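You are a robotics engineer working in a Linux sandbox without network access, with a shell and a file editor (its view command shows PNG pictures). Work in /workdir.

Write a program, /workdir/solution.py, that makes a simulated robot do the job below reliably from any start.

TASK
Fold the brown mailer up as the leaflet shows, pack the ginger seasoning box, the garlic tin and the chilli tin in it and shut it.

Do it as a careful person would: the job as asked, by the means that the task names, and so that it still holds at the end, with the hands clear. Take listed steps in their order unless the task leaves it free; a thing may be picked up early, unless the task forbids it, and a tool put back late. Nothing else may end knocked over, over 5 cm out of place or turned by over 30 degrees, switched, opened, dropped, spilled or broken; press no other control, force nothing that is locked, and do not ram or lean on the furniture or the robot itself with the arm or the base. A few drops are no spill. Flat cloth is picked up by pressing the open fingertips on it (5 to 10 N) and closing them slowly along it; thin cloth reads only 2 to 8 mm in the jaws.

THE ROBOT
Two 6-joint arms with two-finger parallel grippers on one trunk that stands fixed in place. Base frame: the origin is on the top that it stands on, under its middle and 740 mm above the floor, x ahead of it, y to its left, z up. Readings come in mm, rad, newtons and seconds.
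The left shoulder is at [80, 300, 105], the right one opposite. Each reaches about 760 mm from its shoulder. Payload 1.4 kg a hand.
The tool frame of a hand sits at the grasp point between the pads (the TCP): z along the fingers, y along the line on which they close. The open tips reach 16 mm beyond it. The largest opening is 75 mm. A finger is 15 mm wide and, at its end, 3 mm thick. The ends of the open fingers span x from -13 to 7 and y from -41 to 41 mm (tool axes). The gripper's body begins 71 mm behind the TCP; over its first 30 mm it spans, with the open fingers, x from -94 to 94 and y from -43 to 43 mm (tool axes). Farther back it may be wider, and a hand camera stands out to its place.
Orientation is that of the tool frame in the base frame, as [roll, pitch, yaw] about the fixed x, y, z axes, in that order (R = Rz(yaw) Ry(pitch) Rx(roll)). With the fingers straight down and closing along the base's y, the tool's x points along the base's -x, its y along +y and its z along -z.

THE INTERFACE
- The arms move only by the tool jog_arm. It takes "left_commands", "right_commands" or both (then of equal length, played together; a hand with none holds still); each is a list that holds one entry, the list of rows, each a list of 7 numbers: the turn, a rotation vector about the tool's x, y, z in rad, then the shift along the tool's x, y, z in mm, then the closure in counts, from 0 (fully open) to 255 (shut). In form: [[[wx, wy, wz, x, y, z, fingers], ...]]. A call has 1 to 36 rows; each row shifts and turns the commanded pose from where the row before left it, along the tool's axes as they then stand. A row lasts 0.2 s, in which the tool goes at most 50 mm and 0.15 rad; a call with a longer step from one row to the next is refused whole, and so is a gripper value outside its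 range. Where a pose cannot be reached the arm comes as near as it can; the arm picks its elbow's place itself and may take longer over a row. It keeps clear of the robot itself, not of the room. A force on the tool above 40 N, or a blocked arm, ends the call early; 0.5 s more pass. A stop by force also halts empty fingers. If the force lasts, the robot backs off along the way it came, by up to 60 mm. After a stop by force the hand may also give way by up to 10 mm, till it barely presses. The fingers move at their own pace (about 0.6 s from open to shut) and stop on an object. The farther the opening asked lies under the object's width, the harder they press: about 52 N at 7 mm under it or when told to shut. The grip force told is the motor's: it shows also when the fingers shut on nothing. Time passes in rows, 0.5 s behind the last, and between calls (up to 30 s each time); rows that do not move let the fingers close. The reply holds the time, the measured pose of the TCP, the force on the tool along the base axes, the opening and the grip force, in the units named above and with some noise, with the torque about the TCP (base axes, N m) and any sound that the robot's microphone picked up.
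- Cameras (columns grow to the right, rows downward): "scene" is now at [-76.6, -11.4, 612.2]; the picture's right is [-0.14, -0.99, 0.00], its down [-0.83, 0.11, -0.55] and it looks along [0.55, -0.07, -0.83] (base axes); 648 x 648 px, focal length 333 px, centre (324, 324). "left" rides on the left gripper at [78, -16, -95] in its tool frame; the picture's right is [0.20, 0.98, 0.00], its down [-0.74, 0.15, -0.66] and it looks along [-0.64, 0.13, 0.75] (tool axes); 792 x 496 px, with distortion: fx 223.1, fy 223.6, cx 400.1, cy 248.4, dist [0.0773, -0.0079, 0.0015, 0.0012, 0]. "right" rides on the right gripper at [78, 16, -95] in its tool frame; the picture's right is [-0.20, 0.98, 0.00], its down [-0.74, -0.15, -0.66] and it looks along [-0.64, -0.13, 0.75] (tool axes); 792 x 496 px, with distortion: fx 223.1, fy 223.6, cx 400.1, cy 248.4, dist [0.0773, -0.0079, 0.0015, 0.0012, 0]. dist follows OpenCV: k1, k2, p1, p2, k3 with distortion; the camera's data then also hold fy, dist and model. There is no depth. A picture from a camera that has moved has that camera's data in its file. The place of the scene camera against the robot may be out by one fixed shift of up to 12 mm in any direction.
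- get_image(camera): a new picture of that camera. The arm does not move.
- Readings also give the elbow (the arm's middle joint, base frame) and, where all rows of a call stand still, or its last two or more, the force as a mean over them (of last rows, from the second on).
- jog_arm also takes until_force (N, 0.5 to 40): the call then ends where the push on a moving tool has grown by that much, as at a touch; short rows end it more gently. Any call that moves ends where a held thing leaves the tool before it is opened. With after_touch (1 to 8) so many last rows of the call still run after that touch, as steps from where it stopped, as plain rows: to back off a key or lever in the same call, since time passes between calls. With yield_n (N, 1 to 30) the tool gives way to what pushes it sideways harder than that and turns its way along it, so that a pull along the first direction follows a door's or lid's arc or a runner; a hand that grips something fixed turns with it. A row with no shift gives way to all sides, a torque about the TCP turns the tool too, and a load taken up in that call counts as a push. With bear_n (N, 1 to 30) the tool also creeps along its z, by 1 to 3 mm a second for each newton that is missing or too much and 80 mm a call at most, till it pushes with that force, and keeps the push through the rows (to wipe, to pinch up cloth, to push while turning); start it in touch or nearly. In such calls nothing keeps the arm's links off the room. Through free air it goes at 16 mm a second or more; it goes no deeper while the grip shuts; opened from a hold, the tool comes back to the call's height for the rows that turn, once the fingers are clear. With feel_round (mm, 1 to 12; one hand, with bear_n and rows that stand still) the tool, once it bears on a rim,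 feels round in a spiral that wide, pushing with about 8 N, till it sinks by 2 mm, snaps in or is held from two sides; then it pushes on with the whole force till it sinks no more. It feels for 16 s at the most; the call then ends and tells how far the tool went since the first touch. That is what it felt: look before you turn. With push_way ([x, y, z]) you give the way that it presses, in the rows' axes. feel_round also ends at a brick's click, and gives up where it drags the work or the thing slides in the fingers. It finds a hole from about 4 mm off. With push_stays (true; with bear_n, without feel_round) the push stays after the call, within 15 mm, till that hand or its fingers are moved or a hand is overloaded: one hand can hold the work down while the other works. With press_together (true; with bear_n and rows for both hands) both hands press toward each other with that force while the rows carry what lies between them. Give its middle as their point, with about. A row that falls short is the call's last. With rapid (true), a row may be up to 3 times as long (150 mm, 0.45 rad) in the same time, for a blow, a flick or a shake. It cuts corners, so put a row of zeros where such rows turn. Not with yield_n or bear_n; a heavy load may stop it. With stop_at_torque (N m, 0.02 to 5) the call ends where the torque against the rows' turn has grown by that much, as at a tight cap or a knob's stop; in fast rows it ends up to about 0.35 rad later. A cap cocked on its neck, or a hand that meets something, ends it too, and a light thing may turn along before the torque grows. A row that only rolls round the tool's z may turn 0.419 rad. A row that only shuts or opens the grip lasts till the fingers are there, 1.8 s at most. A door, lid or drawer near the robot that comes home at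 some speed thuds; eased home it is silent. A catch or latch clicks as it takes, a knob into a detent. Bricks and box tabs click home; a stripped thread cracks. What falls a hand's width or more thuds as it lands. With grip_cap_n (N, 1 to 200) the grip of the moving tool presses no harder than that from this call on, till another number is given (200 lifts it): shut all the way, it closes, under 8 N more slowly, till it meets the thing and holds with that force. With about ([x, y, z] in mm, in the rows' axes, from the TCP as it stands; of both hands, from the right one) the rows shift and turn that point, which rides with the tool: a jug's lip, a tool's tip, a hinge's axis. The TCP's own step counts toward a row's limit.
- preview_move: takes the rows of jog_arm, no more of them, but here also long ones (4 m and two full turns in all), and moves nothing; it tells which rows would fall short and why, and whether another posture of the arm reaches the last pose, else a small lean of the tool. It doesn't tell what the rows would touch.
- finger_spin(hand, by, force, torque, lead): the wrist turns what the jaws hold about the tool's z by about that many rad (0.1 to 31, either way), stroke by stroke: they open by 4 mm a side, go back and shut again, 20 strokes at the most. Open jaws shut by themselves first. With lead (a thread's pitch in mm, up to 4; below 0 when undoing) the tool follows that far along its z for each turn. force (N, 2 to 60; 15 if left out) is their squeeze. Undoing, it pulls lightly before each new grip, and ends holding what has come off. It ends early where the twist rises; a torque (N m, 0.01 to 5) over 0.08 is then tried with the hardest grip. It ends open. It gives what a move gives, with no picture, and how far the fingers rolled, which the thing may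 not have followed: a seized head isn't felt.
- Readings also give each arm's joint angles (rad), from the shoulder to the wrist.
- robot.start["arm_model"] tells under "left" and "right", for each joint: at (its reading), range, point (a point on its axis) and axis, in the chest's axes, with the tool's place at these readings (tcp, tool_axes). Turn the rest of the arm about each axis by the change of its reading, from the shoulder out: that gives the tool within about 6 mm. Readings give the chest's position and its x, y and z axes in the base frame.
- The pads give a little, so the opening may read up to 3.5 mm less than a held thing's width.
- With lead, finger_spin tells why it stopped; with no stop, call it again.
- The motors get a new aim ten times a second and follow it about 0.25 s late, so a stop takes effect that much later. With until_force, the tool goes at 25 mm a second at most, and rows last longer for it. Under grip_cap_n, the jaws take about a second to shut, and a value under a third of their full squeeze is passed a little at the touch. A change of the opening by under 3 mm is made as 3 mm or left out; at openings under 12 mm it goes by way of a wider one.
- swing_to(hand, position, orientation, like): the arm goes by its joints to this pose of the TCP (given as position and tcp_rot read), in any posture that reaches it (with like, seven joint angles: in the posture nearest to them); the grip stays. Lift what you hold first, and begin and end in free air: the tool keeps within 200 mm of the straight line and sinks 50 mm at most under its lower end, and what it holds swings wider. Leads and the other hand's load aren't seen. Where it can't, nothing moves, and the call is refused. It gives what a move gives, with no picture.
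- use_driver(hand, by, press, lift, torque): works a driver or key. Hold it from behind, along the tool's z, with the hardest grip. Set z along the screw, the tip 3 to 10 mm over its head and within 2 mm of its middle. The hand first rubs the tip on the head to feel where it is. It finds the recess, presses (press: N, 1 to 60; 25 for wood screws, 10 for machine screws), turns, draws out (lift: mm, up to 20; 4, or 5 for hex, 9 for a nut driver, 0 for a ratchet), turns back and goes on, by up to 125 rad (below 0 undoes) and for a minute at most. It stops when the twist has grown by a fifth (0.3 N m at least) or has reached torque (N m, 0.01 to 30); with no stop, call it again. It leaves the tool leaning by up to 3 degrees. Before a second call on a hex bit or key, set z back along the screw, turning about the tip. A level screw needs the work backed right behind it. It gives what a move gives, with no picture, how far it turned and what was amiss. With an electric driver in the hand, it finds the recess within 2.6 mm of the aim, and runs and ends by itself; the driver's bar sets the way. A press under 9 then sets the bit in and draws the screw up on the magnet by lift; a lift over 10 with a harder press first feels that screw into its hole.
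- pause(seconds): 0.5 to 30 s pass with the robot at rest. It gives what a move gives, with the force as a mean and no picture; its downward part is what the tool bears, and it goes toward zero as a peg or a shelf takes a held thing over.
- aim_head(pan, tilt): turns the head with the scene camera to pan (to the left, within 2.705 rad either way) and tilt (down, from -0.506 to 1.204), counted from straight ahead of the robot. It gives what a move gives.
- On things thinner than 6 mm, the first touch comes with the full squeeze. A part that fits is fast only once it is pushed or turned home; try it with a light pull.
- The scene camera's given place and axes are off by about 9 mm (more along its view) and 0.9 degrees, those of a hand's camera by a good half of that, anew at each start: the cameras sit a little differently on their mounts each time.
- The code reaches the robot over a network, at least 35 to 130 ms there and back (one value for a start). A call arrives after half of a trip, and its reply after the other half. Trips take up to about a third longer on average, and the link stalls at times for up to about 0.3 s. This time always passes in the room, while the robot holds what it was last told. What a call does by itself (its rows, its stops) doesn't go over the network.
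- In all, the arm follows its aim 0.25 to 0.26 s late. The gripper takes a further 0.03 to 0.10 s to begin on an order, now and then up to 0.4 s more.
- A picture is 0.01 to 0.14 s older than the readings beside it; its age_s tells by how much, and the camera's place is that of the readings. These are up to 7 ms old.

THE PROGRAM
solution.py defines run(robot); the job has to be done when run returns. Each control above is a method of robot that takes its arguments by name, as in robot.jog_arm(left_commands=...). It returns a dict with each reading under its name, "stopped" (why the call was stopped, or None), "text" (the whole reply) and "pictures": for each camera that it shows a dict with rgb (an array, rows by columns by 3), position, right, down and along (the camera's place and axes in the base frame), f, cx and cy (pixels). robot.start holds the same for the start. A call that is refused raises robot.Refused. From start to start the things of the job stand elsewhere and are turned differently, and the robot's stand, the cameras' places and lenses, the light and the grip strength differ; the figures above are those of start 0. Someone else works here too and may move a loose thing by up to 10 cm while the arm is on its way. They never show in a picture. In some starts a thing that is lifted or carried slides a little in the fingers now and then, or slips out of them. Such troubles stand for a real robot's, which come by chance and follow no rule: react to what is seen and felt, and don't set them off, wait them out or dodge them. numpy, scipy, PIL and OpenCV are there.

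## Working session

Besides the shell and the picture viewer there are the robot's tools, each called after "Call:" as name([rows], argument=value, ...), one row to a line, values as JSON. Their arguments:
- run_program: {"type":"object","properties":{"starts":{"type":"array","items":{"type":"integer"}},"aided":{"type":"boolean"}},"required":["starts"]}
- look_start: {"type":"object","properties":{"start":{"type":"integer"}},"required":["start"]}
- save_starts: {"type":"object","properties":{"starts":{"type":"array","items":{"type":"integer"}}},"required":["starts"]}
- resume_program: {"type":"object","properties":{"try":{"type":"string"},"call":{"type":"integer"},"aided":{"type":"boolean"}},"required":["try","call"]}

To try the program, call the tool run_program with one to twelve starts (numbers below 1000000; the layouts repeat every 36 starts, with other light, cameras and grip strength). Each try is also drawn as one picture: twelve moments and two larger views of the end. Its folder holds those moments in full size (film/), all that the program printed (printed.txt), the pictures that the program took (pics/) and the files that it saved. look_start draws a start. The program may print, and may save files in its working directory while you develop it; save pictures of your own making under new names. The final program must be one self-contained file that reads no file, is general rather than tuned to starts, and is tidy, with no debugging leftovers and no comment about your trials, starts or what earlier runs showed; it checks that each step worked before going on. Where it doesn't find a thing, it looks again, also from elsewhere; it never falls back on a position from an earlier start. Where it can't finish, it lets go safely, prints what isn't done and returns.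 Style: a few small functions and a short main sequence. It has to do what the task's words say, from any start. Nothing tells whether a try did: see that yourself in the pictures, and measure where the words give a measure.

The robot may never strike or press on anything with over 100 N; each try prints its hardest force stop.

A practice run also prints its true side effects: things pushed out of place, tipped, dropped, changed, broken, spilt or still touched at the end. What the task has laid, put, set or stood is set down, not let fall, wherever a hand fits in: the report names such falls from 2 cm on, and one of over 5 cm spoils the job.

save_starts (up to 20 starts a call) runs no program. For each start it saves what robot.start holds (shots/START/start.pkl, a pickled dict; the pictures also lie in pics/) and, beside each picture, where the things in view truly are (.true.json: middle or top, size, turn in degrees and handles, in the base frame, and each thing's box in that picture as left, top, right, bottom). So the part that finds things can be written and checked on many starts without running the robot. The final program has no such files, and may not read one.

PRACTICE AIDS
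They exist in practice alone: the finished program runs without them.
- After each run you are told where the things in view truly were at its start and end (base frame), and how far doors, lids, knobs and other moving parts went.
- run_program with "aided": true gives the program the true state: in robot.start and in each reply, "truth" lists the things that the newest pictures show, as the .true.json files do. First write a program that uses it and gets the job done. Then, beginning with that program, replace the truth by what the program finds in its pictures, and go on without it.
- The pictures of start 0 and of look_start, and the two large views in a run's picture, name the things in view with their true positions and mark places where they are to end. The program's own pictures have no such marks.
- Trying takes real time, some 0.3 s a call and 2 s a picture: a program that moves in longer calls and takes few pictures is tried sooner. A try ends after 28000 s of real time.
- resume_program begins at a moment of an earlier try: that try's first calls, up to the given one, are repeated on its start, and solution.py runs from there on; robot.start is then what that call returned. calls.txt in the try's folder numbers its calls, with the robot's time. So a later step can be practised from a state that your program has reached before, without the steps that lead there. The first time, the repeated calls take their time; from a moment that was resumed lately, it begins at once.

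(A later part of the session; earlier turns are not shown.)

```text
truly, parts that move: brown mailer right front ear turns from 90 (shut) to 0 (open) degrees: -0 at the start, -0 to 154.9 on the way, 90.4 at the end; brown mailer right wall top turns from 90 (shut) to 0 (open) degrees: 0 at the start, -0.2 to 0.4 on the way, -0.2 at the end; brown mailer right inner wall turns from 90 (shut) to 0 (open) degrees: 0 at the start, -0.1 to 49.3 on the way, 24.2 at the end; brown mailer right outer wall turns from 90 (shut) to 0 (open) degrees: -0 at the start, -0.1 to 0.5 on the way, 0.1 at the end; brown mailer front wall turns from 90 (shut) to 0 (open) degrees: 0 at the start, 0 to 124 on the way, 88.6 at the end; brown mailer right back ear turns from 90 (shut) to 0 (open) degrees: 0 at the start, -38.1 to 149.4 on the way, 87.4 at the end; brown mailer back wall turns from 90 (shut) to 0 (open) degrees: -0 at the start, -0.1 to 160.8 on the way, 89.7 at the end; brown mailer left front ear turns from 90 (shut) to 0 (open) degrees: -0 at the start, -0 to 154.9 on the way, 89.3 at the end
FAILED roll_sides 345 the left side wall does not stay

start 83: the program ran to its end; ended at 559 s after 340 calls; force stops 2, the hardest at 40 N; side effects: kit box front is still touched; picture: runs/050_start83/film.png
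truly, at the start (base frame, mm): brown mailer middle [264.0, 194.0, 2.0], turned 84.0 degrees; ginger seasoning box middle [327.0, 588.0, 17.0], turned 97.0 degrees; brown mailer inside top [260.0, 195.0, 3.0], turned 84.0 degrees; garlic tin middle [237.0, 578.0, 17.0], turned 97.0 degrees; chilli tin middle [148.0, 567.0, 17.0], turned 97.0 degrees; brown mailer right front ear middle [362.0, 305.0, 2.0], turned to -0.0 degrees (shut 90.0, open 0.0); brown mailer front wall middle [352.0, 186.0, 2.0], turned to 0.0 degrees (shut 90.0, open 0.0); brown mailer right outer wall middle [277.0, 324.0, 2.0], turned to -0.0 degrees (shut 90.0, open 0.0); brown mailer right wall top middle [280.0, 358.0, 2.0], turned to 0.0 degrees (shut 90.0, open 0.0); brown mailer right inner wall middle [283.0, 392.0, 2.0], turned to 0.0 degrees (shut 90.0, open 0.0); brown mailer right back ear middle [190.0, 322.0, 2.0], turned to 0.0 degrees (shut 90.0, open 0.0); brown mailer left front ear middle [339.0, 66.0, 2.0], turned to -0.0 degrees (shut 90.0, open 0.0); brown mailer back wall middle [176.0, 203.0, 2.0], turned to -0.0 degrees (shut 90.0, open 0.0); brown mailer left outer wall middle [252.0, 65.0, 2.0], turned to -0.0 degrees (shut 90.0, open 0.0); brown mailer left wall top middle [248.0, 30.0, 2.0], turned to 0.0 degrees (shut 90.0, open 0.0); brown mailer left back ear middle [166.0, 83.0, 2.0], turned to 0.0 degrees (shut 90.0, open 0.0)
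truly, at the end (base frame, mm): brown mailer middle [281.0, 10.0, 2.0], turned -91.0 degrees; ginger seasoning box middle [327.0, 588.0, 17.0], turned 97.0 degrees; garlic tin middle [237.0, 578.0, 17.0], turned 97.0 degrees; chilli tin middle [148.0, 567.0, 17.0], turned 97.0 degrees; brown mailer front wall middle [223.0, 12.0, 33.0], turned to 88.8 degrees (shut 90.0, open 0.0); brown mailer right front ear middle [246.0, -82.0, 32.0], turned to 94.0 degrees (shut 90.0, open 0.0); brown mailer right back ear middle [311.0, -87.0, 33.0], turned to 87.1 degrees (shut 90.0, open 0.0); brown mailer back wall middle [338.0, 9.0, 33.0], turned to 87.4 degrees (shut 90.0, open 0.0); brown mailer right outer wall middle [278.0, -120.0, 2.0], turned to 0.0 degrees (shut 90.0, open 0.0); brown mailer left front ear middle [251.0, 108.0, 32.0], turned to 86.0 degrees (shut 90.0, open 0.0); brown mailer lid middle [353.0, 9.0, 118.0], turned to -11.0 degrees (shut 90.0, open 0.0); brown mailer left inner wall middle [283.0, 117.0, 63.0], turned to 79.9 degrees (shut 90.0, open 0.0); brown mailer right wall top middle [277.0, -155.0, 2.0], turned to 0.2 degrees (shut 90.0, open 0.0); brown mailer left back ear middle [316.0, 107.0, 33.0], turned to 84.7 degrees (shut 90.0, open 0.0); brown mailer left outer wall middle [283.0, 128.0, 26.0], turned to 51.8 degrees (shut 90.0, open 0.0); brown mailer right lid wing middle [350.0, -102.0, 118.0], turned to 0.4 degrees (shut 90.0, open 0.0)
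truly, parts that move: brown mailer right front ear turns from 90 (shut) to 0 (open) degrees: -0 at the start, -0 to 160.7 on the way, 94 at the end; brown mailer front wall turns from 90 (shut) to 0 (open) degrees: 0 at the start, 0 to 123.8 on the way, 88.8 at the end; brown mailer right outer wall turns from 90 (shut) to 0 (open) degrees: -0 at the start, -0.1 to 0.6 on the way, 0 at the end; brown mailer right wall top turns from 90 (shut) to 0 (open) degrees: 0 at the start, -0.1 to 0.4 on the way, 0.2 at the end; brown mailer right inner wall turns from 90 (shut) to 0 (open) degrees: 0 at the start, -0.1 to 47.6 on the way, 23.3 at the end; brown mailer right back ear turns from 90 (shut) to 0 (open) degrees: 0 at the start, -36.4 to 149.2 on the way, 87.1 at the end; brown mailer left front ear turns from 90 (shut) to 0 (open) degrees: -0 at the start, -0 to 147.1 on the way, 86 at the end; brown mailer back wall turns from 90 (shut) to 0 (open) degrees: -0 at the start, -0.2 to 160.7 on the way, 87.4 at the end
FAILED roll_sides 340 the left side wall does not stay
```

```bash
cd /workdir; ls; ls runs 2>/dev/null | tail -20; wc -l src/*.py
```

```text
__pycache__
cal
core.py
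dev.py
lib.py
lib0.py
out
pics
runs
shots
sim
solution.py
spy.py
src
start0
tools
048_start53
048_start56
048_start57
048_start59
048_start60
048_start63
048_start69
049_start20
050_start102
050_start72
050_start75
050_start79
050_start80
050_start83
050_start88
050_start89
050_start93
050_start95
050_start96
050_start98
   64 src/a_geometry.py
  138 src/b_arm.py
  168 src/c_box.py
  273 src/d_view.py
  281 src/e_rig.py
  573 src/f_skills.py
  179 src/g_main.py
    2 src/z_dev.py
 1678 total
```

```bash
cd /workdir; cat tools/l.sh; W=190 tools/l.sh 50_95 'MARK roll_sides' FAILED
```

```text
#!/bin/bash
# l.sh RUN_START [from-pattern] [to-pattern] : compact log
f=$(ls -d /workdir/runs/0${1%_*}_start${1#*_} 2>/dev/null || ls -d /workdir/runs/${1%_*}_start${1#*_})/log.txt
grep -v TEXT $f | sed -n "/${2:-.}/,/${3:-NEVER}/p" | sed -E 's/ (fe|be|ou|to|in)[+-][=?](8[6-9]|9[0-3])//g; s/ (fr|ba)[=?](89|90|91)//g' | cut -c1-${W:-190}
#298 t=493 MARK roll_sides | T(272,5,2)180 fr=77 ba=74 li=-4 be+=85 in+=24 fe-=85 be-=85 in-=25 wi-?-8
#299 slide_front R(204,-16,40) e(1,0,1) F(0,0,-1) g2  | T(269,7,3)180 t1 fr=74 ba=74 li=-4 be+=85 in+=24 fe-=85 be-=85 in-=25 wi-?-8
#300 slide_front R(210,-18,36) e(5,14,9) F(-2,-4,10) g2  | T(268,6,2)180 fr=88 ba=74 li=-4 be+=85 in+=24 fe-=85 be-=85 in-=25 wi-?-8
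#301 t=500 LOOK s25 0.95 d(1,-2,1)  | T(268,6,2)180 fr=88 ba=74 li=-4 be+=85 in+=24 fe-=85 be-=85 in-=25 wi-?-8
#304 raise_back L(386,202,112) e(2,1,-1) F(-2,0,0) g0  | T(268,6,2)180 fr=88 ba=74 li=-4 be+=85 in+?24 fe-=85 be-=85 in-=25 wi-=-8
#305 raise_back L(326,101,105) e(6,-1,0) F(4,2,1) g0  | T(268,6,2)180 t1 ba=92 be+=85 in+?24 fe-=85 be-=85 in-?25
#306 raise_back L(381,186,92) e(1,2,1) F(-1,-1,0) g0  | T(268,6,2)180 fr=88 li=-2 be+=85 in+?24 fe-=85 be-=85 in-=25 wi-=-7
#311 t=514 LOOK s25 0.83 d(1,-2,0) ba:89/89 | T(268,6,2)180 fr=88 li=-2 be+=85 in+=24 fe-=85 be-=85 in-=25 wi-?-7
#314 roll_side L(265,243,70) e(2,1,0) F(1,0,1) g0  | T(268,6,2)180 fr=88 li=-2 be+=85 in+?24 fe-=85 be-?85 in-=25 wi-=-7
#315 roll_side L(265,243,8) e(2,1,1) F(0,-1,1) g0  | T(268,6,2)180 fr=88 li=-2 be+=85 in+?24 fe-=85 be-=85 in-=25 wi-?-7
#316 roll_side L(264,242,6) e(0,0,-1) F(1,0,0) g0  | T(268,6,2)180 fr=88 li=-2 be+=85 in+?24 fe-=85 be-=85 in-=25 wi-?-7
#317 roll_side L(263,216,7) e(-1,0,0) F(1,1,-1) g0  | T(268,6,2)180 fr=88 li=-2 be+=85 in+?24 fe-=85 be-=85 in-=25 wi-?-7
#318 roll_side L(261,119,78) e(-3,0,1) F(0,1,1) g51  | T(268,6,2)180 fr=88 ba=88 li=-2 be+=85 in+?24 ou-=79 to-=7 in-=39 wi-=-7
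#321 roll_side L(264,90,36) e(2,-3,1) F(-1,1,1) g30  | T(268,6,2)180 fr=88 ba=88 li=-2 be+=85 in+?24 to-=11 in-=136 wi-=-7
#322 roll_side L(265,98,24) e(1,-1,2) F(0,-1,3) g13  | T(268,6,2)180 ba=88 li=-2 be+=85 in+?24 to-=46 in-=126 wi-=-7
#323 roll_side L(310,94,30) e(-1,-5,1) F(0,-2,0) g22  | T(268,6,2)180 ba=88 li=-3 be+=85 in+?24 to-=31 in-=131 wi-=-7
#324 roll_side L(312,99,29) e(1,0,1) F(-5,0,8) g8  | T(269,6,2)180 ba=88 li=-3 be+=85 in+?24 to-=56 in-=123 wi-=-7
#325 roll_side L(313,99,29) e(1,0,1) F(-3,-2,2) g9  | T(269,6,2)180 ba=88 li=-3 be+=85 in+?24 to-=59 in-=121 wi-=-7
#326 roll_side L(314,100,18) e(14,-8,14) F(-1,1,23) g9  | T(269,6,2)180 ba=88 li=-3 be+=85 in+?24 to-=63 in-=117 wi-=-7
#327 roll_side L(315,98,20) e(16,-10,16) F(-3,-1,20) g16  | T(269,6,2)180 fr=88 ba=88 li=-3 be+=85 in+?24 to-=67 in-=105 wi-=-7
#328 roll_side L(313,97,30) e(2,-2,0) F(0,-1,-2) g16  | T(269,6,2)180 fr=88 ba=88 li=-3 be+=85 in+?24 to-=54 in-=118 wi-=-7
#329 roll_side L(313,99,29) e(2,0,1) F(-3,0,8) g8  | T(269,6,2)180 fr=88 ba=88 li=-3 be+=85 in+?24 to-=57 in-=122 wi-=-7
#330 roll_side L(313,99,29) e(2,0,1) F(-3,0,6) g9  | T(269,6,2)180 fr=88 ba=88 li=-3 be+=85 in+?24 to-=59 in-=120 wi-=-7
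#331 roll_side L(315,100,20) e(15,-8,16) F(-1,0,21) g9  | T(270,6,2)179 fr=88 ba=88 li=-3 be+=85 in+?24 to-=64 in-=116 wi-=-7
#332 roll_side L(315,97,20) e(16,-11,16) F(0,-2,19) g16  | T(270,6,2)179 fr=88 ba=88 li=-3 be+=85 in+?24 to-=73 in-=100 wi-=-7
#333 roll_side L(311,97,31) e(-1,-2,2) F(0,0,-1) g16  | T(270,6,2)179 fr=88 ba=88 li=-3 be+=85 in+?24 to-=58 in-=116 wi-=-7
#334 roll_side L(311,98,30) e(-1,-1,3) F(-2,0,9) g8  | T(270,6,2)179 fr=88 ba=88 li=-3 be+=85 in+?24 to-=59 in-=121 wi-=-7
#335 roll_side L(311,98,30) e(0,-1,2) F(-2,0,6) g9  | T(270,6,2)179 fr=88 ba=88 li=-3 be+=85 in+?24 to-=60 in-=120 wi-=-7
#336 roll_side L(314,100,20) e(14,-8,16) F(-2,0,21) g9  | T(270,5,2)179 fr=88 ba=88 li=-3 be+=85 in+?24 to-=64 in-=116 wi-=-7
#337 roll_side L(314,97,20) e(15,-11,16) F(-2,0,18) g16  | T(270,6,2)179 fr=88 ba=88 li=-3 be+=85 in+?24 to-=72 in-=100 wi-=-7
#338 roll_side L(311,97,31) e(0,-2,2) F(1,-1,-1) g16  | T(270,6,2)179 fr=88 ba=88 li=-3 be+=85 in+?24 to-=58 in-=115 wi-=-7
#339 roll_side L(292,97,105) e(3,-2,0) F(0,0,-1) g30  | T(270,6,2)179 fr=88 ba=86 li=-3 be+=85 in+?24 fe-=85 be-=85 ou-=52 to-=38 in-=79 wi-=-7
#339 t=580 RESULT roll_side False gi(222,558,17)84 ga(133,567,17)84 ch(43,577,17)84 B(133,567,4)84 | T(270,6,2)179 fr=88 ba=86 li=-3 be+=85 in+?24 fe-=85 be-=85 ou-=52 to-=38 in-=79 wi-=-7
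#344 t=583 LOOK s25 0.69 d(1,-3,1) ou-:49/52 to-:86/38 in-:90/79 | T(270,6,2)179 fr=88 ba=86 li=-3 be+=85 in+?24 fe-=85 be-=85 ou-=52 to-?38 in-=79 wi-?-7
#346 t=583 LOOK s120 0.69 d(2,-3,1) be-:91/85 ou-:49/52 to-:86/38 in-:90/79 | T(270,6,2)179 fr=88 ba=86 li=-3 be+=85 in+?24 fe-=85 be-=85 ou-=52 to-?38 in-=79 wi-?-7
#346 t=583 FAILED the left side wall does not stay | T(270,6,2)179 fr=88 ba=86 li=-3 be+=85 in+?24 fe-=85 be-=85 ou-=52 to-?38 in-=79 wi-?-7
```

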